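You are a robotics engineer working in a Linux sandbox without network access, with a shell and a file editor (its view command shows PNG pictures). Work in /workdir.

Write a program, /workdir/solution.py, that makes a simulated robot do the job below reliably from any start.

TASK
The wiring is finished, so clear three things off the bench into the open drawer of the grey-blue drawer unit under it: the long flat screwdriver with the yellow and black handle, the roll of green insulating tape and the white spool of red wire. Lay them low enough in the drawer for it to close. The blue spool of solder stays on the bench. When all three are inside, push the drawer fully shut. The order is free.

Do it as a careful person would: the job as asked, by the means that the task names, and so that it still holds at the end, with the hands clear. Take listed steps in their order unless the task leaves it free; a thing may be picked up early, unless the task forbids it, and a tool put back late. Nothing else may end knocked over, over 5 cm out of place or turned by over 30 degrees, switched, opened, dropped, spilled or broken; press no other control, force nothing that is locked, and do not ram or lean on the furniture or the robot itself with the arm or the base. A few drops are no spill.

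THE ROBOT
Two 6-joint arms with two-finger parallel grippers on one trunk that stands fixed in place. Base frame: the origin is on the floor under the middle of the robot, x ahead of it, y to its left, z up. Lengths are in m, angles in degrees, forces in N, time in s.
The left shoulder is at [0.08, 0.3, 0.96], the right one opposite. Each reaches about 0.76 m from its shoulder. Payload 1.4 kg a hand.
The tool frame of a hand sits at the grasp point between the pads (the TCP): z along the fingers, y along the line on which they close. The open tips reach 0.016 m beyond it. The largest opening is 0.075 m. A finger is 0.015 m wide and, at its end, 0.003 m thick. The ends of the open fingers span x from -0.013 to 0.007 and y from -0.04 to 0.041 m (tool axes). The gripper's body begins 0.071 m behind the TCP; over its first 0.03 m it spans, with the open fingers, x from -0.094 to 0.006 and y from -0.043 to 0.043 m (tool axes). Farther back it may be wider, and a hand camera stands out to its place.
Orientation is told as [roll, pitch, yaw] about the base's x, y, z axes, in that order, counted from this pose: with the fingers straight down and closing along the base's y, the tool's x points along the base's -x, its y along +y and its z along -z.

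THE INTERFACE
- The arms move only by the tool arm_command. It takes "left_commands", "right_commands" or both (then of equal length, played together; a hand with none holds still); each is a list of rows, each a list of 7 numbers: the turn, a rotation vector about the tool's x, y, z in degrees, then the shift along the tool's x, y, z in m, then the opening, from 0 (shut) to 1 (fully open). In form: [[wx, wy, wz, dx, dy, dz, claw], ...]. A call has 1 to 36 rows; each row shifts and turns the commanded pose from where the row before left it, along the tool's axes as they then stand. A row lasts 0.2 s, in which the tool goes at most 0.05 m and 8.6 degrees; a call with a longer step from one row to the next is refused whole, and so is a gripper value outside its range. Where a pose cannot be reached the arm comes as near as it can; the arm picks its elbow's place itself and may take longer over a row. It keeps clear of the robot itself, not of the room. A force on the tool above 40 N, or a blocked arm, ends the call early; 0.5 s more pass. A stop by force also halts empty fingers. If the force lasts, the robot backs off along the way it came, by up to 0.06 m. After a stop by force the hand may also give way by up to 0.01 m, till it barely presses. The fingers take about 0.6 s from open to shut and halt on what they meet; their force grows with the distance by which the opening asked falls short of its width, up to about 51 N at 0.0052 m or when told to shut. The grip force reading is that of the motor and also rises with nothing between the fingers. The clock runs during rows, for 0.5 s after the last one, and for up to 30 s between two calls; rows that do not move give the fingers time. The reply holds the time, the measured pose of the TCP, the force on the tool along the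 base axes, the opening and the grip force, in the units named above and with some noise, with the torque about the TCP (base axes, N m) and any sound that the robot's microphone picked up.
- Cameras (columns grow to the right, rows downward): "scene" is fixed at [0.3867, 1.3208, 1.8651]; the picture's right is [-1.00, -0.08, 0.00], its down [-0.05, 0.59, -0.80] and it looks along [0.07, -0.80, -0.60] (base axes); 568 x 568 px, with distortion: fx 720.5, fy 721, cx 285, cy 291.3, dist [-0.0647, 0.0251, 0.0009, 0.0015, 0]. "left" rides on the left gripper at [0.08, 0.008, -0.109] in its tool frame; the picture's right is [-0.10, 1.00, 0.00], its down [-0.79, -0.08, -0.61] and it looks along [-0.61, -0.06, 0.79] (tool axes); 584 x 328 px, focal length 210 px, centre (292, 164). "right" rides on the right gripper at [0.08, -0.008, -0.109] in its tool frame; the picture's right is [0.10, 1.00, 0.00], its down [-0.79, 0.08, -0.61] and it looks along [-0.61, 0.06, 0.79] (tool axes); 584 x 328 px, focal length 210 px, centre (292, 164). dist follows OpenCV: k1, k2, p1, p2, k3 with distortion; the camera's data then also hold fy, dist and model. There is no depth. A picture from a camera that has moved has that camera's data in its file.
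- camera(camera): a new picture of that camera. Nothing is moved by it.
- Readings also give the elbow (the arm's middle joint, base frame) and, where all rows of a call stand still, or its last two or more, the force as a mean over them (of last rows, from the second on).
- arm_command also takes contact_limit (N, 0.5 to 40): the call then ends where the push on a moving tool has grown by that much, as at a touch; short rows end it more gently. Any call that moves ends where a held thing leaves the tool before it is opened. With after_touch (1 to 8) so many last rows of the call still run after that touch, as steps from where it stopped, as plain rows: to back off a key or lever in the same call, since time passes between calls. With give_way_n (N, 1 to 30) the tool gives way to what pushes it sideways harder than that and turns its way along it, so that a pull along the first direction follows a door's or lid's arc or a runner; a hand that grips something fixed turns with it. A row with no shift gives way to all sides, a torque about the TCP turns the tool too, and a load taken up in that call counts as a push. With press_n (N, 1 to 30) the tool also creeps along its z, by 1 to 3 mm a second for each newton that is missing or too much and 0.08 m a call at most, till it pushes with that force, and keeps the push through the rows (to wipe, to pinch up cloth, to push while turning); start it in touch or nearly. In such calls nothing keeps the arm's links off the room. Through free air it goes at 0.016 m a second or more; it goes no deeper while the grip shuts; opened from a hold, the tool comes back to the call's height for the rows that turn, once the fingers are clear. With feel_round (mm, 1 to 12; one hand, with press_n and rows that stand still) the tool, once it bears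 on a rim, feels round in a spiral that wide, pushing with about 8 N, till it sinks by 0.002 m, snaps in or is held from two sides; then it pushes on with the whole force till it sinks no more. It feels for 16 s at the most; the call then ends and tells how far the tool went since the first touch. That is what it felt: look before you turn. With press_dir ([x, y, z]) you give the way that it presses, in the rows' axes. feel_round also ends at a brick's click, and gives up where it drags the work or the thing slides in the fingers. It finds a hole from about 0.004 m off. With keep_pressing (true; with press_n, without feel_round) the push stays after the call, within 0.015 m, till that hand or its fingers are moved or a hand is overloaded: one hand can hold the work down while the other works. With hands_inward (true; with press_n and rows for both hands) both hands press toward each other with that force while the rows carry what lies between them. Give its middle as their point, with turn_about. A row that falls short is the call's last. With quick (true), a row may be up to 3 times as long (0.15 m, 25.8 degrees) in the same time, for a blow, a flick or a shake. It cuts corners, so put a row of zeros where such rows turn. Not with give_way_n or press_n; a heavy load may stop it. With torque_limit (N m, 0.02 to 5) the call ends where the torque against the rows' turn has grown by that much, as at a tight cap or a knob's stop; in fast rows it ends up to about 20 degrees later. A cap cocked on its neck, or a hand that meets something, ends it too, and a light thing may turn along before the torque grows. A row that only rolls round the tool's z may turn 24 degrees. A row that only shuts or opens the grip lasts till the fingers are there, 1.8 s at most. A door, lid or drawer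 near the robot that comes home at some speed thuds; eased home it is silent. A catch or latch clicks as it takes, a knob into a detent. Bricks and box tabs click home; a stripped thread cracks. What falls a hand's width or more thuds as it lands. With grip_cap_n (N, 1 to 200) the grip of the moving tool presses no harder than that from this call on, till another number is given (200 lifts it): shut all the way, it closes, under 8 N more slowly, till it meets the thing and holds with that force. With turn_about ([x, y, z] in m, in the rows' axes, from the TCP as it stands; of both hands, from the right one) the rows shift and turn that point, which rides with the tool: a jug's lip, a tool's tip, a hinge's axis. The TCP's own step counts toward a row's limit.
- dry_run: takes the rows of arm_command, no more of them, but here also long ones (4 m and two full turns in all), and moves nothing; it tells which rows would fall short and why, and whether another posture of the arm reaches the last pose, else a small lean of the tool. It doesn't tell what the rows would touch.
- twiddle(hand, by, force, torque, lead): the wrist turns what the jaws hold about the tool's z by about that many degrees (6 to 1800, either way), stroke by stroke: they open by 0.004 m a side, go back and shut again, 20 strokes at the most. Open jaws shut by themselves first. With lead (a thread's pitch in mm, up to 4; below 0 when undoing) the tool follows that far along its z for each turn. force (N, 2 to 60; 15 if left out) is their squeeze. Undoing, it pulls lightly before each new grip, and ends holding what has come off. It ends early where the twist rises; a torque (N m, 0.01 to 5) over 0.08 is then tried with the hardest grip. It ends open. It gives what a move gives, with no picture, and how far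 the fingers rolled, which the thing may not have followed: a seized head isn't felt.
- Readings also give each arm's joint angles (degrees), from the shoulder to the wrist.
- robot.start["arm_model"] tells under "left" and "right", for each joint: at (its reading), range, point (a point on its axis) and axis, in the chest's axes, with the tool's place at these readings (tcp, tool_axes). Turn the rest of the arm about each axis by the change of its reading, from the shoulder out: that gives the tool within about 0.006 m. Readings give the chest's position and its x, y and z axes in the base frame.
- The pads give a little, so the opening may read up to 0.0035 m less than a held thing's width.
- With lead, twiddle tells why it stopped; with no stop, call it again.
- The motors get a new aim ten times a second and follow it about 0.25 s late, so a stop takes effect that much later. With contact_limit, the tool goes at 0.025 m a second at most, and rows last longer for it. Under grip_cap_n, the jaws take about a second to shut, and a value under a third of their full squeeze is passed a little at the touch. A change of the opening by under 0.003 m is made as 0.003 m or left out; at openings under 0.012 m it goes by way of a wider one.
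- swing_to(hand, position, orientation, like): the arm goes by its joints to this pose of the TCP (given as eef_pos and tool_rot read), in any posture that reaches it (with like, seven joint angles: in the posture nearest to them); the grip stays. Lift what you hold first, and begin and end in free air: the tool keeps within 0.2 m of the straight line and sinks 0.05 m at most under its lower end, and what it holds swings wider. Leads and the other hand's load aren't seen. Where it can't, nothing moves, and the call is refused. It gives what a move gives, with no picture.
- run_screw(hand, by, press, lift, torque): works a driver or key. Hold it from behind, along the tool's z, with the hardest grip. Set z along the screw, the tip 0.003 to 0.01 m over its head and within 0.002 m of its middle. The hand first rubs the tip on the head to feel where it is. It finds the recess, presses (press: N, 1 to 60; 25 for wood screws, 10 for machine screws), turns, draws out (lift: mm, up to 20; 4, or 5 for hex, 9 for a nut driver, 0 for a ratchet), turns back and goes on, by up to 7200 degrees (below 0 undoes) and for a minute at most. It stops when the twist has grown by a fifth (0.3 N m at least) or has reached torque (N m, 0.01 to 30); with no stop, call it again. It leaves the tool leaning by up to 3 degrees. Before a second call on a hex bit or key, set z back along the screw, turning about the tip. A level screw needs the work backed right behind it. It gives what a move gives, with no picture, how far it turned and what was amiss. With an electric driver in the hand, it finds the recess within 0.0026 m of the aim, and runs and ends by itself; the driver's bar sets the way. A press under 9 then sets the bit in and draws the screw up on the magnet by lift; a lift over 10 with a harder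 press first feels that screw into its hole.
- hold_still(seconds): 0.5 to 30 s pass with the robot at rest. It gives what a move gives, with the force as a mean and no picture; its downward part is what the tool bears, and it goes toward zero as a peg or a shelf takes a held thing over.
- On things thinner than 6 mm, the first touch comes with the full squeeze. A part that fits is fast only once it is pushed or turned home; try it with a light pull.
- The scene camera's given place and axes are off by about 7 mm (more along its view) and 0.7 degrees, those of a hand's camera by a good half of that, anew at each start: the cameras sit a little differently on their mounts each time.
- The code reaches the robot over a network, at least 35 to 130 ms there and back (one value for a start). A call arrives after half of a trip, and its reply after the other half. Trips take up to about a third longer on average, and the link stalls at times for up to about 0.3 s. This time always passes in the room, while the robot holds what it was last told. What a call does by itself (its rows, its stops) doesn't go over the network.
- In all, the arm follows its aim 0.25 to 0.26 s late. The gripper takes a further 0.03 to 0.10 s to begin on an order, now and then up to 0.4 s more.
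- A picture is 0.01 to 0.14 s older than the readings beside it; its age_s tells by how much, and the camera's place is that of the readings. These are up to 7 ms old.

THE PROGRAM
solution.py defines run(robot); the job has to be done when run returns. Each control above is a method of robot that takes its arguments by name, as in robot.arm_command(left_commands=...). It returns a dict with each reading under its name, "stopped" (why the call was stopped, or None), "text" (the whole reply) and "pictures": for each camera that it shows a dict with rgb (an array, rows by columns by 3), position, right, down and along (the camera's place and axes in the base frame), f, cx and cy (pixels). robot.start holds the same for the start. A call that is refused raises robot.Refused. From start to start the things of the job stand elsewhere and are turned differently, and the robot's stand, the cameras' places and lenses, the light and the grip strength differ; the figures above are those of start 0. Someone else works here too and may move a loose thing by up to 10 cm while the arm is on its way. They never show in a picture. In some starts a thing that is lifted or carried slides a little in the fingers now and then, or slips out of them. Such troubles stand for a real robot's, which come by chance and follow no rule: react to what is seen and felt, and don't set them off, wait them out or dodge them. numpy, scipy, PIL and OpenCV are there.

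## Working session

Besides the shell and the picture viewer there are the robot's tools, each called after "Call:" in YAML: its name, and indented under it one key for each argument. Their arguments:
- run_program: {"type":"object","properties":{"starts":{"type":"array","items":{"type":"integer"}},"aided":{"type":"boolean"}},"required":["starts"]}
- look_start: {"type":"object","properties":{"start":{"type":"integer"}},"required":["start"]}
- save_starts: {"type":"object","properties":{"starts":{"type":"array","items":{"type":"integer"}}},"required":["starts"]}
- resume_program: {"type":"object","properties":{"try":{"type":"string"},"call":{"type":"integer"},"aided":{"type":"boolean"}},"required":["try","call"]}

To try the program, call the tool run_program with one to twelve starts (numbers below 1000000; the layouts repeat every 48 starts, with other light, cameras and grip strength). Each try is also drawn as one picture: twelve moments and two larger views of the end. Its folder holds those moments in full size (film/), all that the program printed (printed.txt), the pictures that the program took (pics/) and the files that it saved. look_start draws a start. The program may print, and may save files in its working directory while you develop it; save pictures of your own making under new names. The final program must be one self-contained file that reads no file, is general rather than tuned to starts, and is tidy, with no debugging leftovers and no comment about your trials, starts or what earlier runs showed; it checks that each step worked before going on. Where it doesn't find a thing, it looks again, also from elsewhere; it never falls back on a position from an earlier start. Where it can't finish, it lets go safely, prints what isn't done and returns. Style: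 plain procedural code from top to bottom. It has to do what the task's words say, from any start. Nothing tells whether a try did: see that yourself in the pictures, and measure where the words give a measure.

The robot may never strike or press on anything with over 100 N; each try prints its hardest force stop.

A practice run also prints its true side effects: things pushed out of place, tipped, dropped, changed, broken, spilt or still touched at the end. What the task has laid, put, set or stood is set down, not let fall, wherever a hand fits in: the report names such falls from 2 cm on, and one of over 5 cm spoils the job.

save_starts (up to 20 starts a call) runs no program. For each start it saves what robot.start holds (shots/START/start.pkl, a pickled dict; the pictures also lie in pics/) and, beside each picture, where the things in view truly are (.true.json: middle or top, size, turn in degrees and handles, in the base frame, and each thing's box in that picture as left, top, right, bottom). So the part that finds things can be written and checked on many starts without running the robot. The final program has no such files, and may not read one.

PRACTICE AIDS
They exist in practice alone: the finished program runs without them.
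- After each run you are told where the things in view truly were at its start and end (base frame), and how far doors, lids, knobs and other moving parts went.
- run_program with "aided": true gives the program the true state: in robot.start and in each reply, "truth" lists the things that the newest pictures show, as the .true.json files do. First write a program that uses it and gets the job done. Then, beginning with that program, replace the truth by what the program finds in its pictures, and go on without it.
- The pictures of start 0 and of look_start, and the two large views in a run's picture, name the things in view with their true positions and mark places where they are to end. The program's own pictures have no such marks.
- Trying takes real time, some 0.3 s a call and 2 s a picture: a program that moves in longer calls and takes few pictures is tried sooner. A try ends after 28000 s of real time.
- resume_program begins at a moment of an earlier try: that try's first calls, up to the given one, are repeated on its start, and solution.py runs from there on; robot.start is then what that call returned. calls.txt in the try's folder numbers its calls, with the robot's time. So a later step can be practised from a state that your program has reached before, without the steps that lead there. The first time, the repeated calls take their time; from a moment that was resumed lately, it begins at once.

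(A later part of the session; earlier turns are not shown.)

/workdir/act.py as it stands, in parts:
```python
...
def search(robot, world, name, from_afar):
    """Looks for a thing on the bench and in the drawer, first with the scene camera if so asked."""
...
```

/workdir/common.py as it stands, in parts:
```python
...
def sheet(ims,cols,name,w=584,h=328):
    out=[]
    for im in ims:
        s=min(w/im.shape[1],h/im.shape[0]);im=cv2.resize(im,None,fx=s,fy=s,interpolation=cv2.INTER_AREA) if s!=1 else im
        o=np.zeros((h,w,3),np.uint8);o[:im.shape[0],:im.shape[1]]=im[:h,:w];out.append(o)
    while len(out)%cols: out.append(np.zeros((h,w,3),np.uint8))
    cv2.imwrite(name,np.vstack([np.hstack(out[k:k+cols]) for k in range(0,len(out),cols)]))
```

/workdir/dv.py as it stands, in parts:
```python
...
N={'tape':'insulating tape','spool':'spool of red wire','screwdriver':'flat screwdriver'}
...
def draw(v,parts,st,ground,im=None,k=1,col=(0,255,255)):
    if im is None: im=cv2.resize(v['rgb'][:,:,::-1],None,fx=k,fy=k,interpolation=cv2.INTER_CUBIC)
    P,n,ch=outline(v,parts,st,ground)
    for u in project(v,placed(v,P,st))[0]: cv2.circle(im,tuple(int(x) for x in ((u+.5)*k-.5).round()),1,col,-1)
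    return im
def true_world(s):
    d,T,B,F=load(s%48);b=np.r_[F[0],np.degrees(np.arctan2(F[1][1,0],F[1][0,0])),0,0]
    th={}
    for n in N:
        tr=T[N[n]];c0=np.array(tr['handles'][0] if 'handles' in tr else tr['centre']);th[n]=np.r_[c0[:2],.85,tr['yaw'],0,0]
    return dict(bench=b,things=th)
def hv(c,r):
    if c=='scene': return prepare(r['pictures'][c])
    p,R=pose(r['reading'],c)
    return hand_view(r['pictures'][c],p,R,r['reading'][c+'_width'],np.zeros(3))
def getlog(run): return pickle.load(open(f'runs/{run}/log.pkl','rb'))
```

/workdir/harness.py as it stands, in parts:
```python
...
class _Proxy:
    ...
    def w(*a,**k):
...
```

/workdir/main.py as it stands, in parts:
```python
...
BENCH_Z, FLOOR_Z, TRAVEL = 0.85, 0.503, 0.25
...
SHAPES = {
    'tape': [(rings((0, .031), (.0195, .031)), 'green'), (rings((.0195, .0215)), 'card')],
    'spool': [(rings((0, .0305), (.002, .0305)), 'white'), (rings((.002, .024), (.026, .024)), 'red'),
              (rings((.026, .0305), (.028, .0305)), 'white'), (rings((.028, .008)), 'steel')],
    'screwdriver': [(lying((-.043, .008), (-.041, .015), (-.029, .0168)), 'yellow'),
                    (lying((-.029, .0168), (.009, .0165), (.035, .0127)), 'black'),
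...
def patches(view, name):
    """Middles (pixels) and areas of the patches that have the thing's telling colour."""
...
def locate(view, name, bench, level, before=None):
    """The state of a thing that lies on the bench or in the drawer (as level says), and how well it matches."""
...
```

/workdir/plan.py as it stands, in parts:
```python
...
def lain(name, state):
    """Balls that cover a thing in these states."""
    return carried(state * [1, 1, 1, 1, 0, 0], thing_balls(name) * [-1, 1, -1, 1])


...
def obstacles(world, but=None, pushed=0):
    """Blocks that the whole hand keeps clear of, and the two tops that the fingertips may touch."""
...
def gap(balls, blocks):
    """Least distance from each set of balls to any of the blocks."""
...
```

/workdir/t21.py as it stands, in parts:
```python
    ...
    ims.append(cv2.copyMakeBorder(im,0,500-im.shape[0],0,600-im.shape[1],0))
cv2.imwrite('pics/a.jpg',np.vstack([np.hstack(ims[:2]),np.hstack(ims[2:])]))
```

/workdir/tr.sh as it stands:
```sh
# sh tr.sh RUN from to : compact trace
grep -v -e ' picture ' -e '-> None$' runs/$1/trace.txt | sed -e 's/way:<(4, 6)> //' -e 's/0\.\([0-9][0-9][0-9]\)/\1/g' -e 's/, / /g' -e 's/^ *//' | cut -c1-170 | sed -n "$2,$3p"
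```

Call:
run_program:
  starts: [41,30,32,35,22,8]
  aided: true

```text
start 41: the program ran to its end; ended at 265 s after 187 calls; force stops 0; side effects: none; picture: runs/014_start41/film.png
truly, at the start (base frame, m): flat screwdriver middle [0.728, -0.064, 0.865], turned -159.0 degrees; second drawer inside top [0.598, -0.07, 0.503], turned -90.0 degrees; insulating tape middle [0.64, 0.142, 0.859], turned -163.0 degrees; spool of red wire middle [0.628, -0.224, 0.864], turned 78.0 degrees; second drawer middle [0.541, -0.07, 0.511], slid to 0.25 (shut 0.0, open 0.395)
truly, at the end (base frame, m): flat screwdriver middle [0.751, -0.13, 0.518], turned -60.0 degrees; second drawer middle [0.791, -0.07, 0.511], slid to -0.0 (shut 0.0, open 0.395)
truly, parts that move: second drawer slides from 0 (shut) to 395 (open) mm: 250 at the start, 0 to 250.2 on the way, -0 at the end; glue gun trigger turns from 0 (shut) to 24 (open) degrees: -0 at the start, -0 to -0 on the way, -0 at the end; top drawer slides from 0 (shut) to 395 (open) mm: 0 at the start, 0 to 0 on the way, 0 at the end; third drawer slides from 0 (shut) to 395 (open) mm: 0 at the start, 0 to 0 on the way, 0 at the end; bottom drawer slides from 0 (shut) to 395 (open) mm: 0 at the start, 0 to 0 on the way, 0 at the end; amplifier gain knob turns from 0 (shut) to 270 (open) degrees: 0 at the start, 0 to 0 on the way, 0 at the end

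start 30: the program ran to its end; ended at 325 s after 229 calls; force stops 2, the hardest at 40 N; side effects: none; picture: runs/014_start30/film.png
truly, at the start (base frame, m): flat screwdriver middle [0.662, -0.088, 0.865], turned -142.0 degrees; second drawer inside top [0.598, -0.12, 0.503], turned -90.0 degrees; insulating tape middle [0.75, 0.289, 0.859], turned 82.0 degrees; spool of red wire middle [0.814, -0.251, 0.864], turned -119.0 degrees; second drawer middle [0.541, -0.12, 0.511], slid to 0.25 (shut 0.0, open 0.395)
truly, at the end (base frame, m): insulating tape middle [0.723, -0.027, 0.512], turned -3.0 degrees; second drawer middle [0.791, -0.12, 0.511], slid to -0.0 (shut 0.0, open 0.395)
truly, parts that move: second drawer slides from 0 (shut) to 395 (open) mm: 250 at the start, -0 to 250 on the way, -0 at the end; top drawer slides from 0 (shut) to 395 (open) mm: 0 at the start, 0 to 0 on the way, 0 at the end; third drawer slides from 0 (shut) to 395 (open) mm: 0 at the start, 0 to 0 on the way, 0 at the end; bottom drawer slides from 0 (shut) to 395 (open) mm: 0 at the start, 0 to 0 on the way, 0 at the end; glue gun trigger turns from 0 (shut) to 24 (open) degrees: -0 at the start, -0 to -0 on the way, -0 at the end; amplifier gain knob turns from 0 (shut) to 270 (open) degrees: 0 at the start, 0 to 0 on the way, 0 at the end

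start 32: the program ran to its end; ended at 274 s after 178 calls; force stops 0; side effects: none; picture: runs/014_start32/film.png
truly, at the start (base frame, m): flat screwdriver middle [0.696, -0.066, 0.865], turned -68.0 degrees; second drawer inside top [0.598, -0.07, 0.503], turned -90.0 degrees; insulating tape middle [0.714, 0.116, 0.859], turned -23.0 degrees; spool of red wire middle [0.748, -0.312, 0.864], turned -121.0 degrees; second drawer middle [0.541, -0.07, 0.511], slid to 0.25 (shut 0.0, open 0.395)
truly, at the end (base frame, m): insulating tape middle [0.708, 0.017, 0.512], turned -112.0 degrees; second drawer middle [0.791, -0.07, 0.511], slid to -0.0 (shut 0.0, open 0.395)
truly, parts that move: second drawer slides from 0 (shut) to 395 (open) mm: 250 at the start, -0 to 250 on the way, -0 at the end; top drawer slides from 0 (shut) to 395 (open) mm: 0 at the start, 0 to 0 on the way, 0 at the end; amplifier gain knob turns from 0 (shut) to 270 (open) degrees: 0 at the start, 0 to 0 on the way, 0 at the end; glue gun trigger turns from 0 (shut) to 24 (open) degrees: -0 at the start, -0 to -0 on the way, -0 at the end; third drawer slides from 0 (shut) to 395 (open) mm: 0 at the start, 0 to 0 on the way, 0 at the end; bottom drawer slides from 0 (shut) to 395 (open) mm: 0 at the start, 0 to 0 on the way, 0 at the end; fume fan switch turns from -12 (shut) to 12 (open) degrees: -12 at the start, -12 to -12 on the way, -12 at the end

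start 35: the program ran to its end; ended at 261 s after 191 calls; force stops 0; side effects: none; picture: runs/014_start35/film.png
truly, at the start (base frame, m): flat screwdriver middle [0.695, -0.08, 0.865], turned 170.0 degrees; second drawer inside top [0.548, -0.07, 0.503], turned -90.0 degrees; insulating tape middle [0.673, 0.183, 0.859], turned -47.0 degrees; spool of red wire middle [0.687, -0.26, 0.864], turned -96.0 degrees; second drawer middle [0.491, -0.07, 0.511], slid to 0.25 (shut 0.0, open 0.395); new brass piezo disc middle [0.805, 0.17, 0.85], turned -90.0 degrees
truly, at the end (base frame, m): insulating tape middle [0.677, 0.036, 0.512], turned -141.0 degrees; second drawer middle [0.741, -0.07, 0.511], slid to -0.0 (shut 0.0, open 0.395)
truly, parts that move: second drawer slides from 0 (shut) to 395 (open) mm: 250 at the start, 0 to 250 on the way, -0 at the end; top drawer slides from 0 (shut) to 395 (open) mm: 0 at the start, 0 to 0 on the way, 0 at the end; amplifier power key slides from 0 (shut) to 1 (open) mm: -0 at the start, -0 to -0 on the way, -0 at the end; amplifier gain knob turns from 0 (shut) to 270 (open) degrees: 0 at the start, 0 to 0 on the way, 0 at the end; third drawer slides from 0 (shut) to 395 (open) mm: 0 at the start, 0 to 0 on the way, 0 at the end; bottom drawer slides from 0 (shut) to 395 (open) mm: 0 at the start, 0 to 0 on the way, 0 at the end; glue gun trigger turns from 0 (shut) to 24 (open) degrees: -0 at the start, -0 to -0 on the way, -0 at the end; fume fan switch turns from -12 (shut) to 12 (open) degrees: -12 at the start, -12 to -12 on the way, -12 at the end

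start 22: the program ran to its end; ended at 270 s after 200 calls; force stops 0; side effects: none; picture: runs/014_start22/film.png
truly, at the start (base frame, m): flat screwdriver middle [0.633, -0.031, 0.865], turned -171.0 degrees; second drawer inside top [0.548, -0.07, 0.503], turned -90.0 degrees; insulating tape middle [0.608, 0.186, 0.859], turned 113.0 degrees; spool of red wire middle [0.721, -0.191, 0.864], turned -24.0 degrees; second drawer middle [0.491, -0.07, 0.511], slid to 0.25 (shut 0.0, open 0.395); new brass piezo disc middle [0.805, 0.17, 0.85], turned -90.0 degrees
truly, at the end (base frame, m): insulating tape middle [0.688, 0.037, 0.512], turned 9.0 degrees; second drawer middle [0.741, -0.07, 0.511], slid to -0.0 (shut 0.0, open 0.395)
truly, parts that move: second drawer slides from 0 (shut) to 395 (open) mm: 250 at the start, -0 to 250 on the way, -0 at the end; top drawer slides from 0 (shut) to 395 (open) mm: 0 at the start, 0 to 0 on the way, 0 at the end; third drawer slides from 0 (shut) to 395 (open) mm: 0 at the start, 0 to 0 on the way, 0 at the end; bottom drawer slides from 0 (shut) to 395 (open) mm: 0 at the start, 0 to 0 on the way, 0 at the end; glue gun trigger turns from 0 (shut) to 24 (open) degrees: -0 at the start, -0 to -0 on the way, -0 at the end; amplifier power key slides from 0 (shut) to 1 (open) mm: -0 at the start, -0 to -0 on the way, -0 at the end; amplifier gain knob turns from 0 (shut) to 270 (open) degrees: 0 at the start, 0 to 0 on the way, 0 at the end

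start 8: the program ran to its end; ended at 203 s after 142 calls; force stops 0; side effects: none; picture: runs/014_start8/film.png
truly, at the start (base frame, m): flat screwdriver middle [0.677, 0.026, 0.865], turned -41.0 degrees; second drawer inside top [0.548, -0.07, 0.503], turned -90.0 degrees; insulating tape middle [0.768, 0.291, 0.859], turned 136.0 degrees; spool of red wire middle [0.599, -0.17, 0.864], turned -136.0 degrees; second drawer middle [0.491, -0.07, 0.511], slid to 0.25 (shut 0.0, open 0.395); new brass piezo disc middle [0.805, 0.17, 0.85], turned -90.0 degrees
truly, at the end (base frame, m): flat screwdriver middle [0.741, -0.03, 0.518], turned -89.0 degrees; insulating tape middle [0.671, 0.026, 0.512], turned 58.0 degrees; spool of red wire middle [0.676, -0.174, 0.517], turned -54.0 degrees; second drawer middle [0.741, -0.07, 0.511], slid to -0.0 (shut 0.0, open 0.395)
truly, parts that move: second drawer slides from 0 (shut) to 395 (open) mm: 250 at the start, -0 to 250 on the way, -0 at the end; glue gun trigger turns from 0 (shut) to 24 (open) degrees: -0 at the start, -0 to -0 on the way, -0 at the end; top drawer slides from 0 (shut) to 395 (open) mm: 0 at the start, 0 to 0 on the way, 0 at the end; third drawer slides from 0 (shut) to 395 (open) mm: 0 at the start, 0 to 0 on the way, 0 at the end; bottom drawer slides from 0 (shut) to 395 (open) mm: 0 at the start, 0 to 0 on the way, 0 at the end; amplifier gain knob turns from 0 (shut) to 270 (open) degrees: 0 at the start, 0 to 0 on the way, 0 at the end
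```

```bash
cd /workdir && cat > summ.py <<'EOF'
from dv import *
import sys,re
for run in sorted(glob.glob('runs/'+sys.argv[1]+'_*'),key=lambda r:int(r.split('start')[1])):
    s=int(run.split('start')[1]);w=true_world(s);o=[];notes=[];cur='';ws=[]
    for l in open(run+'/trace.txt'):
        m=re.match(r'(take|pull_nearer|search|inspect|store|shut_drawer) ?(\w*)',l)
        if m: cur=m[1];o.append({'take':'T','pull_nearer':'P','search':'?','inspect':'I','store':'S','shut_drawer':'D'}[cur]+m[2][:2]);ws=[]
        if l.startswith('-> False'): o[-1]+='x'
        if '>>' in l and 'click' not in l: notes.append(o[-1]+' '+l.strip()[:125])
        if 'click' in l: o[-1]+='c'
        m=re.search(r' w([\d.]+) g(\d+)',l)
        if m and cur=='store' and int(m[2])>10:
            ws.append(float(m[1]))
            if abs(ws[-1]-ws[0])>1.5 and '~' not in o[-1]: o[-1]+=f'~{ws[0]}>{ws[-1]}'
        if 'Error' in l: notes.append(l)
    T={}
    for t,c,r in getlog(run[5:]):
        if 'shut' not in t: T.update({x['name']:x for x in r['truth']})
    e=[]
    for n in N:
        if N[n] in T:
            x=T[N[n]];c=np.array(x['handles'][0] if 'handles' in x else x['centre']);st=np.r_[c[:2],.503,x['yaw'],0,0]
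            g=gap(lain(n,st),obstacles(dict(bench=w['bench'],things={}))[0])
            e.append(f"{n[:2]} z{x['centre'][2]*1000:.0f} gap{g*1000:.0f}")
    print(s,' '.join(o),'|',', '.join(e))
    for n in notes[:6]: print('     ',n)
EOF
python summ.py 014; python summ.py 013 | grep -e '^1' -e '^43'
```

```text
8 Tsp Ssp Tsc Ssc Pta Pta Tta Sta Dc | ta z512 gap39, sp z517 gap30, sc z518 gap22
22 Ttax Tta Sta Psp Psp Tsp Ssp Psc Psc Psc Psc Psc Psc Tsc Ssc Dc | ta z512 gap27, sp z517 gap19, sc z518 gap2
30 Pta Tta Sta Psp Tsp Ssp Psc Psc Psc Psc ?sc Psc Psc Tscx ?sc Tscx Tsc Ssc Tscx Tscx Psc ?sc Tscx Tsc Ssc Dc | ta z512 gap41, sp z517 gap34, sc z518 gap13
      Ssc #158 >> ['stopped in row 7 (right hand): the force on the tool passed its limit at 40 N (the readings are from after the stop
      Ssc #162 >> ['stopped in row 1 (right hand): the force on the tool passed its limit at 40 N (the readings are from after the stop
32 Pta Pta Tta Sta Psp Psp Tsp Ssp Psc Tsc Ssc Dc | ta z512 gap35, sp z517 gap24, sc z518 gap35
35 Tta Sta Tsp Ssp~59.5>57.0 Psc Psc Psc Psc Psc Psc Tsc Ssc Dc | ta z512 gap28, sp z517 gap22, sc z515 gap24
41 Tsp Ssp Ttax Tta Sta Psc Psc Psc ?sc Psc Psc ?sc Psc Tsc Ssc Dc | ta z512 gap40, sp z517 gap22, sc z518 gap11
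1 Tta Sta Tsc Ssc Tsc Ssc Psp Psp Tsp Ssp Dc | ta z512 gap33, sp z517 gap17, sc z518 gap29
10 Tsp Ssp Ttax Tta Sta Psc Psc Psc Psc Tsc Ssc Dc | ta z512 gap27, sp z517 gap30, sc z510 gap37
15 Tsp Ssp Tsc Ssc Pta Pta Tta Sta Dc | ta z512 gap10, sp z517 gap42, sc z518 gap22
43 Tsp Ssp Pta Tta Sta Psc ?sc Psc Tsc Ssc Dc | ta z512 gap33, sp z517 gap24, sc z518 gap28
```

```bash
cd /workdir && sh tr.sh 014_start30 1 900 | awk '/^pull_nearer screw/{s=1} /^shut/{s=0} s' | grep -v -e '^park' -e '560 990' -e '^best_st' -e '^plan_pull' | awk '/^pull_n/{p=1;print;next} /^take/{p=0} !p||/^see/' | cut -c1-135 | head -120; sh tr.sh 013_start1 1 900 | grep -A12 '^store screw' | head -14 | cut -c1-135
```

```text
pull_nearer screwdriver {score:-227 hand:right first:[693 -054 890 112 -51 0] last:[613 -156 890 112 -51 0]}
see screwdriver ([711 -041 854 -147 -3 6],610) err [2 10 4] -5
pull_nearer screwdriver {score:-229 hand:right first:[696 -050 890 112 -54 0] last:[615 -152 890 112 -54 0]}
see screwdriver ([710 -040 854 -147 -3 6],586) err [1 11 4] -5
see screwdriver ([706 -041 860 -148 -4 7],562) err [-3 10 10] -6
see screwdriver ([713 -055 852 -152 -3 5],647) err [15 8 2] -5
pull_nearer screwdriver {score:-227 hand:right first:[698 -063 890 111 -51 0] last:[615 -163 890 111 -51 0]}
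see screwdriver ([697 -053 854 -153 -3 6],609) err [-1 10 4] -6
pull_nearer screwdriver {score:-227 hand:right first:[682 -060 891 111 -48 0] last:[609 -113 891 111 -48 0]}
see screwdriver ([694 -053 852 -150 -0 1],335) err [-4 10 2] -3
see screwdriver ([693 -041 850 -147 0 -0],669) err [-5 22 0] -0
pull_nearer screwdriver {score:-227 hand:right first:[678 -050 891 -68 48 0] last:[611 -137 891 -68 48 0]}
see screwdriver ([703 -060 858 -150 -1 7],710) err [5 3 8] -3
pull_nearer screwdriver {score:-228 hand:right first:[688 -068 891 -70 48 0] last:[615 -120 891 -70 48 0]}
see screwdriver ([706 -064 857 -150 -2 6],688) err [8 -1 7] -3
see screwdriver ([705 -059 867 -151 -3 4],613) err [7 4 17] -4
see screwdriver ([699 -076 855 -149 -3 6],712) err [14 -4 5] -2
take screwdriver {score:-014 clear:005 hand:right grasp:[685 -084 869 31 -35 45] state:[519 -093 503 280 0 0]}
#141 t196.0 r move [620 -086 935 31 -35 45] off [3 -2 7] [-1 0 1] F[-8 -5 -2] w55.9 g0 elb72
see screwdriver ([685 -065 854 24 -1 3],375) err [0 7 4] 171
-> False
search screwdriver 0
inspect screwdriver [724 -069 0.85]
#143 t198.5 r move [573 -109 1.020 15 0 40] off [1 1 3] [0 0 0] F[-13 -4 -7] w11.8 g0 elb50
#144 t199.2 r move [573 -109 1.020 15 0 40] off [1 2 4] [0 0 1] F[-4 -1 -2] w0.0 g0 elb50
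see screwdriver ([700 -065 854 -151 -2 4],740) err [15 7 4] -4
#146 t200.1 r move [573 -109 1.020 15 0 40] off [1 2 4] [0 0 1] F[-1 1 0] w0.0 g0 elb50
-> True
take screwdriver {score:-038 clear:005 hand:right grasp:[686 -073 869 29 -45 45] state:[519 -093 503 280 0 0]}
#147 t203.4 r move [617 -066 929 29 -45 45] off [-1 -1 3] [0 0 0] F[-10 -6 -1] w55.5 g0 elb72
see screwdriver ([681 -061 861 -152 -0 6],705) err [-4 11 11] -5
-> False
take screwdriver {score:011 clear:005 hand:right grasp:[667 -068 869 28 -20 45] state:[519 -093 503 280 0 0]}
#149 t205.7 r move [608 -078 942 28 -20 45] off [0 1 -12] [0 0 -1] F[-4 -1 -3] w55.5 g0 elb67
see screwdriver ([694 -062 859 -150 -0 6],599) err [9 10 9] -3
#151 t207.6 r move [654 -076 913 30 -20 45] off [2 4 8] [0 0 1] F[-1 0 0] w55.5 g0 elb50
#152 t208.7 r move [652 -079 893 30 -20 45] off [0 4 1] [0 0 -1] F[9 4 2] w55.5 g0 elb54
#153 t209.5 r move [654 -079 900 30 -20 45] off [-1 3 -2] [0 0 0] F[-8 -4 -1] w55.5 g0 elb53
see screwdriver ([690 -064 864 -152 -1 4],701) err [5 8 14] -5
#155 t210.7 r move [677 -075 885 28 -20 45] off [3 6 22] [0 0 2] F[-17 -8 2] w55.5 g0 elb37
#157 t213.0 r set_ [677 -075 885 28 -20 45] off [2 5 11] [0 0 1] F[7 4 3] w32.6 g31 elb36
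-> True
store screwdriver {score:011 clear:005 hand:right grasp:[667 -068 869 28 -20 45] state:[519 -093 503 280 0 0]}
#158 >> ['stopped in row 7 (right hand): the force on the tool passed its limit at 40 N (the readings are from after the stop); the com
#158 t215.2 r move [658 -078 920 30 -19 40] off [0 0 0] [0 0 0] F[0 0 -3] w32.6 g31 elb24 STOPPED
#159 t219.6 r move [668 -072 960 28 -20 46] off [2 0 7] [0 0 1] F[-7 -3 -1] w32.6 g31 elb18
set_down right screwdriver [679 -070 895 28 -20 46]
#160 t220.7 r move [677 -070 924 28 -20 46] off [-1 0 15] [-1 0 1] F[-11 -6 0] w32.6 g31 elb27
#161 t221.5 r move [680 -070 915 28 -20 46] off [-3 0 2] [0 0 0] F[-12 -5 -2] w32.6 g32 elb28
#162 >> ['stopped in row 1 (right hand): the force on the tool passed its limit at 40 N (the readings are from after the stop); the com
#162 t222.7 r move [667 -075 896 30 -20 41] off [0 0 0] [0 0 0] F[-8 -4 -6] w32.6 g31 elb28 STOPPED
#163 t223.8 r move [667 -075 881 30 -20 41] off [3 2 0] [0 0 1] F[13 7 1] w32.6 g32 elb33
#164 t224.6 r move [667 -075 876 30 -20 41] off [8 3 19] [-1 0 3] F[13 6 4] w32.6 g31 elb35
#166 t226.2 r move [667 -075 884 30 -20 41] off [4 2 19] [-1 0 3] F[2 1 0] w45.5 g0 elb33
#167 t227.9 r move [656 -076 935 30 -20 41] off [4 -1 20] [-1 0 3] F[-12 -6 -2] w45.5 g0 elb27
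#168 t228.9 r move [635 -079 986 30 -20 41] off [4 0 18] [-1 0 4] F[7 2 2] w55.5 g0 elb27
see screwdriver ([695 -061 859 -151 -2 5],744) err [11 17 9] -5
take screwdriver {score:-038 clear:005 hand:right grasp:[681 -069 869 29 -45 45] state:[519 -093 503 280 0 0]}
#170 t231.7 r move [612 -062 929 29 -45 45] off [7 -1 23] [-4 1 6] F[-3 -3 2] w55.5 g0 elb73
see screwdriver ([666 -078 842 -151 -3 -1],720) err [-18 0 -8] -5
-> False
take screwdriver {score:018 clear:005 hand:right grasp:[652 -086 869 29 -10 45] state:[519 -093 503 280 0 0]}
#172 t234.5 r move [598 -105 945 29 -10 45] off [-6 1 -21] [1 -1 -3] F[-3 -1 -3] w55.5 g0 elb74
see screwdriver ([698 -077 851 21 -1 3],436) err [14 1 1] 167
-> False
pull_nearer screwdriver {score:-225 hand:right first:[709 -073 890 109 -54 0] last:[637 -156 890 109 -54 0]}
see screwdriver ([974 -006 849 278 -1 -2],346) err [290 72 -1] 64
see screwdriver ([679 -056 850 -146 0 -0],696) err [-5 22 0] 0
take screwdriver {score:012 clear:005 hand:right grasp:[666 -065 869 34 -15 45] state:[519 -093 503 280 0 0]}
#179 t257.9 r move [611 -085 944 34 -15 45] off [-4 -1 -4] [0 0 -1] F[-10 -4 -2] w56.2 g0 elb68
see screwdriver ([690 -067 857 -151 -1 5],627) err [6 11 7] -5
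-> False
take screwdriver {score:-001 clear:005 hand:right grasp:[676 -075 869 29 -30 45] state:[519 -093 503 280 0 0]}
#181 t259.9 r move [613 -078 938 29 -30 45] off [-4 0 -1] [0 0 -1] F[-6 -5 0] w56.2 g0 elb70
see screwdriver ([686 -066 859 -151 -0 6],680) err [2 12 9] -5
#183 t261.8 r move [648 -076 900 29 -30 45] off [-7 2 -2] [0 -1 -1] F[-8 -4 0] w56.2 g0 elb62
see screwdriver ([684 -072 862 -152 -0 4],711) err [0 6 12] -6
#185 t263.3 r move [677 -081 884 28 -30 45] off [-6 10 13] [1 -1 1] F[-15 -5 6] w56.2 g0 elb48
see screwdriver ([685 -071 861 -151 -1 5],685) err [1 7 11] -5
#187 t264.4 r move [677 -088 867 29 -30 45] off [-5 17 29] [0 -1 2] F[2 6 9] w55.9 g0 elb51
see screwdriver ([685 -071 861 -151 -1 4],676) err [1 7 11] -5
#189 t266.4 r set_ [677 -088 867 29 -30 45] off [-1 15 24] [0 -1 3] F[2 3 7] w33.7 g31 elb52
-> True
store screwdriver {score:-001 clear:005 hand:right grasp:[676 -075 869 29 -30 45] state:[519 -093 503 280 0 0]}
#190 t268.6 r move [664 -074 955 28 -31 48] off [-6 -2 -31] [2 0 -4] F[-7 -4 -3] w33.7 g31 elb49
#192 t272.1 r move [414 -110 925 100 -30 45] off [-8 -1 -13] [0 3 -2] F[1 1 -3] w33.7 g31 elb126
#194 t275.3 r move [414 -110 615 100 -30 45] off [-15 -8 -4] [0 2 -2] F[-1 -1 3] w32.9 g34 elb127
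#196 t277.5 r move [522 -109 563 100 -30 45] off [-14 -9 -8] [1 2 -2] F[-5 0 4] w32.9 g34 elb91
set_down right screwdriver [522 -109 522 100 -30 45]
#198 t278.5 r move [536 -100 565 100 -30 45] off [-12 -11 -7] [0 1 -1] F[-3 -2 3] w32.9 g34 elb86
#199 t279.7 r move [536 -100 550 100 -30 45] off [-13 -11 -7] [1 2 -1] F[-4 0 2] w32.9 g34 elb83
#200 t280.4 r move [536 -100 545 100 -30 45] off [-12 -11 -5] [0 2 -1] F[-6 0 6] w32.9 g33 elb83
#201 t281.2 r move [536 -100 540 100 -30 45] off [-10 -9 -2] [0 1 -1] F[-3 -2 6] w32.9 g33 elb81
#203 t282.8 r move [536 -100 548 100 -30 45] off [-11 -9 -9] [0 1 -1] F[3 0 -3] w45.9 g0 elb82
#204 t284.6 r move [533 -111 597 100 -30 45] off [-14 -6 -14] [0 2 -1] F[3 1 -5] w45.9 g0 elb92
#206 t286.8 r move [414 -110 615 100 -30 45] off [-15 -9 -10] [0 2 -1] F[0 0 -5] w45.9 g0 elb126
see screwdriver ([535 -100 506 -81 -0 1],566) err [-2 8 3] -2
see screwdriver ([539 -093 504 282 1 2],622) err [2 15 1] 1
#208 t289.7 r move [414 -110 925 100 -30 45] off [-7 0 -10] [1 2 -1] F[0 0 -3] w45.9 g0 elb126
store screwdriver {score:037 clear:019 hand:left grasp:[594 426 869 -41 10 30] state:[430 239 503 110 0 -0]}
#52 >> ['stopped in row 8 (left hand): the held thing left the tool; the commanded pose is now the measured one']
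#52 t69.8 l move [595 418 927 -40 9 29] off [0 0 0] [0 0 0] F[-7 -3 -3] w0.0 g5 elb50 STOPPED
#53 t70.8 l move [581 424 983 -40 9 29] off [1 -1 -9] [0 0 -1] F[-2 -1 -4] w56.3 g0 elb38
see screwdriver ([610 406 845 140 -0 -1],788) err [1 -5 -5] 5 tilt22
best_storing spool -> None (0.0s)
best_storing screwdriver -> {score:037 clear:019 hand:left grasp:[598 415 869 -40 10 30] state:[430 239 503 110 0 -0]} (1.1s)
take screwdriver {score:037 clear:019 hand:left grasp:[598 415 869 -40 10 30] state:[430 239 503 110 0 -0]}
#55 t73.6 l move [560 432 957 -40 10 30] off [-2 -1 3] [0 0 0] F[0 -2 -1] w56.3 g0 elb61
see screwdriver ([611 407 846 140 -1 -2],786) err [2 -4 -4] 5 tilt22
#57 t75.9 l move [585 425 891 -40 10 30] off [0 2 8] [0 1 0] F[0 0 2] w56.3 g0 elb64
#58 t76.7 l move [583 422 886 -40 10 30] off [0 2 5] [0 0 0] F[8 3 2] w56.3 g0 elb66
see screwdriver ([611 407 845 139 -0 -1],745) err [2 -4 -5] 4 tilt22
--
```

```bash
cd /workdir && grep -A1 -e '#142 pic' -e '#173 pic' -e '#177 pic' runs/014_start30/trace.txt | grep picture; cat > t24.py <<'EOF'
from dv import *
for run in ('014_start22','014_start35','014_start41','014_start32','013_start10','013_start43'):
    o=[];last=None
    for t,c,r in getlog(run):
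        for x in r['truth']:
            if x['name']==N['screwdriver'] and 'pull_nearer screw' in t and r['reading'][c+'_eef_pos'][2]>.935:
                p=np.array(x['handles'][0][:2])
                if last is None or np.linalg.norm(p-last)>.002: o.append(f"({p[0]:.3f},{p[1]:.3f},{x['yaw']:.0f})");last=p
    print(run,*o)
EOF
python t24.py
```

```text
  #142 picture 54 right
  #173 picture 63 right
014_start22 (0.693,-0.022,-171) (0.689,-0.024,-173) (0.677,-0.030,-174) (0.673,-0.033,-176)
014_start35 (0.754,-0.091,170) (0.746,-0.086,168) (0.734,-0.086,170) (0.723,-0.093,170) (0.717,-0.096,167) (0.714,-0.097,166)
014_start41 (0.784,-0.043,-159) (0.711,-0.071,-160) (0.693,-0.089,-164) (0.682,-0.097,-168)
014_start32 (0.673,-0.010,-68) (0.614,-0.093,-54)
013_start10 (0.733,-0.066,93) (0.695,-0.068,105) (0.667,-0.074,20) (0.664,-0.090,24) (0.598,-0.117,29)
013_start43 (0.735,0.035,178) (0.618,0.074,-178)
```

```bash
cd /workdir && cat > t25.py <<'EOF'
from dv import *
ims=[];w=true_world(30);L=getlog('014_start30')
ks=[k for k,(t,c,r) in enumerate(L) if 'pull_nearer screw' in t]
for k,g in ((54,[.699,-.076,.85,-149,0,0]),(63,[.666,-.078,.85,-151,0,0]),(ks[5],[.697,-.053,.85,-153,0,0])):
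    t,c,r=L[k];v=hv(c,r);st,f=locate(v,'screwdriver',w['bench'],BENCH_Z,np.array(g));print(k,st.round(3),f,patches(v,'screwdriver'))
    im=draw(v,SHAPES['screwdriver'],np.array(g),'wood',col=(255,0,0));ims.append(draw(v,SHAPES['screwdriver'],st,'wood',im,col=(0,0,255)))
sheet(ims,3,'pics/a.jpg')
EOF
python t25.py
```

```text
54 [ 0.688 -0.065  0.854 26.451 -1.462  3.427] 0.38483205 (array([[326.57620042,  95.11169102],
       [406.21311475, 301.6147541 ],
       [271.63934426, 139.91803279],
       [295.04347826, 137.17391304],
       [264.2       , 131.6       ]]), array([958, 122,  61,  23,   5], dtype=int32))
63 [ 0.699 -0.079  0.85  22.549 -1.698  3.67 ] 0.43357968 (array([[273.18534483, 122.1954023 ],
       [426.93203883, 245.05825243],
       [252.85      , 167.725     ]]), array([696, 103,  40], dtype=int32))
42 [ 7.12000e-01 -4.90000e-02  8.58000e-01 -1.53242e+02 -5.83900e+00
  3.85500e+00] 0.60634005 (array([[242.4036036 , 157.35135135],
       [172.93661972,  69.02112676],
       [181.05333333, 224.81333333],
       [195.65909091, 125.29545455],
       [145.2       ,  95.4       ]]), array([555, 142,  75,  44,   5], dtype=int32))
```

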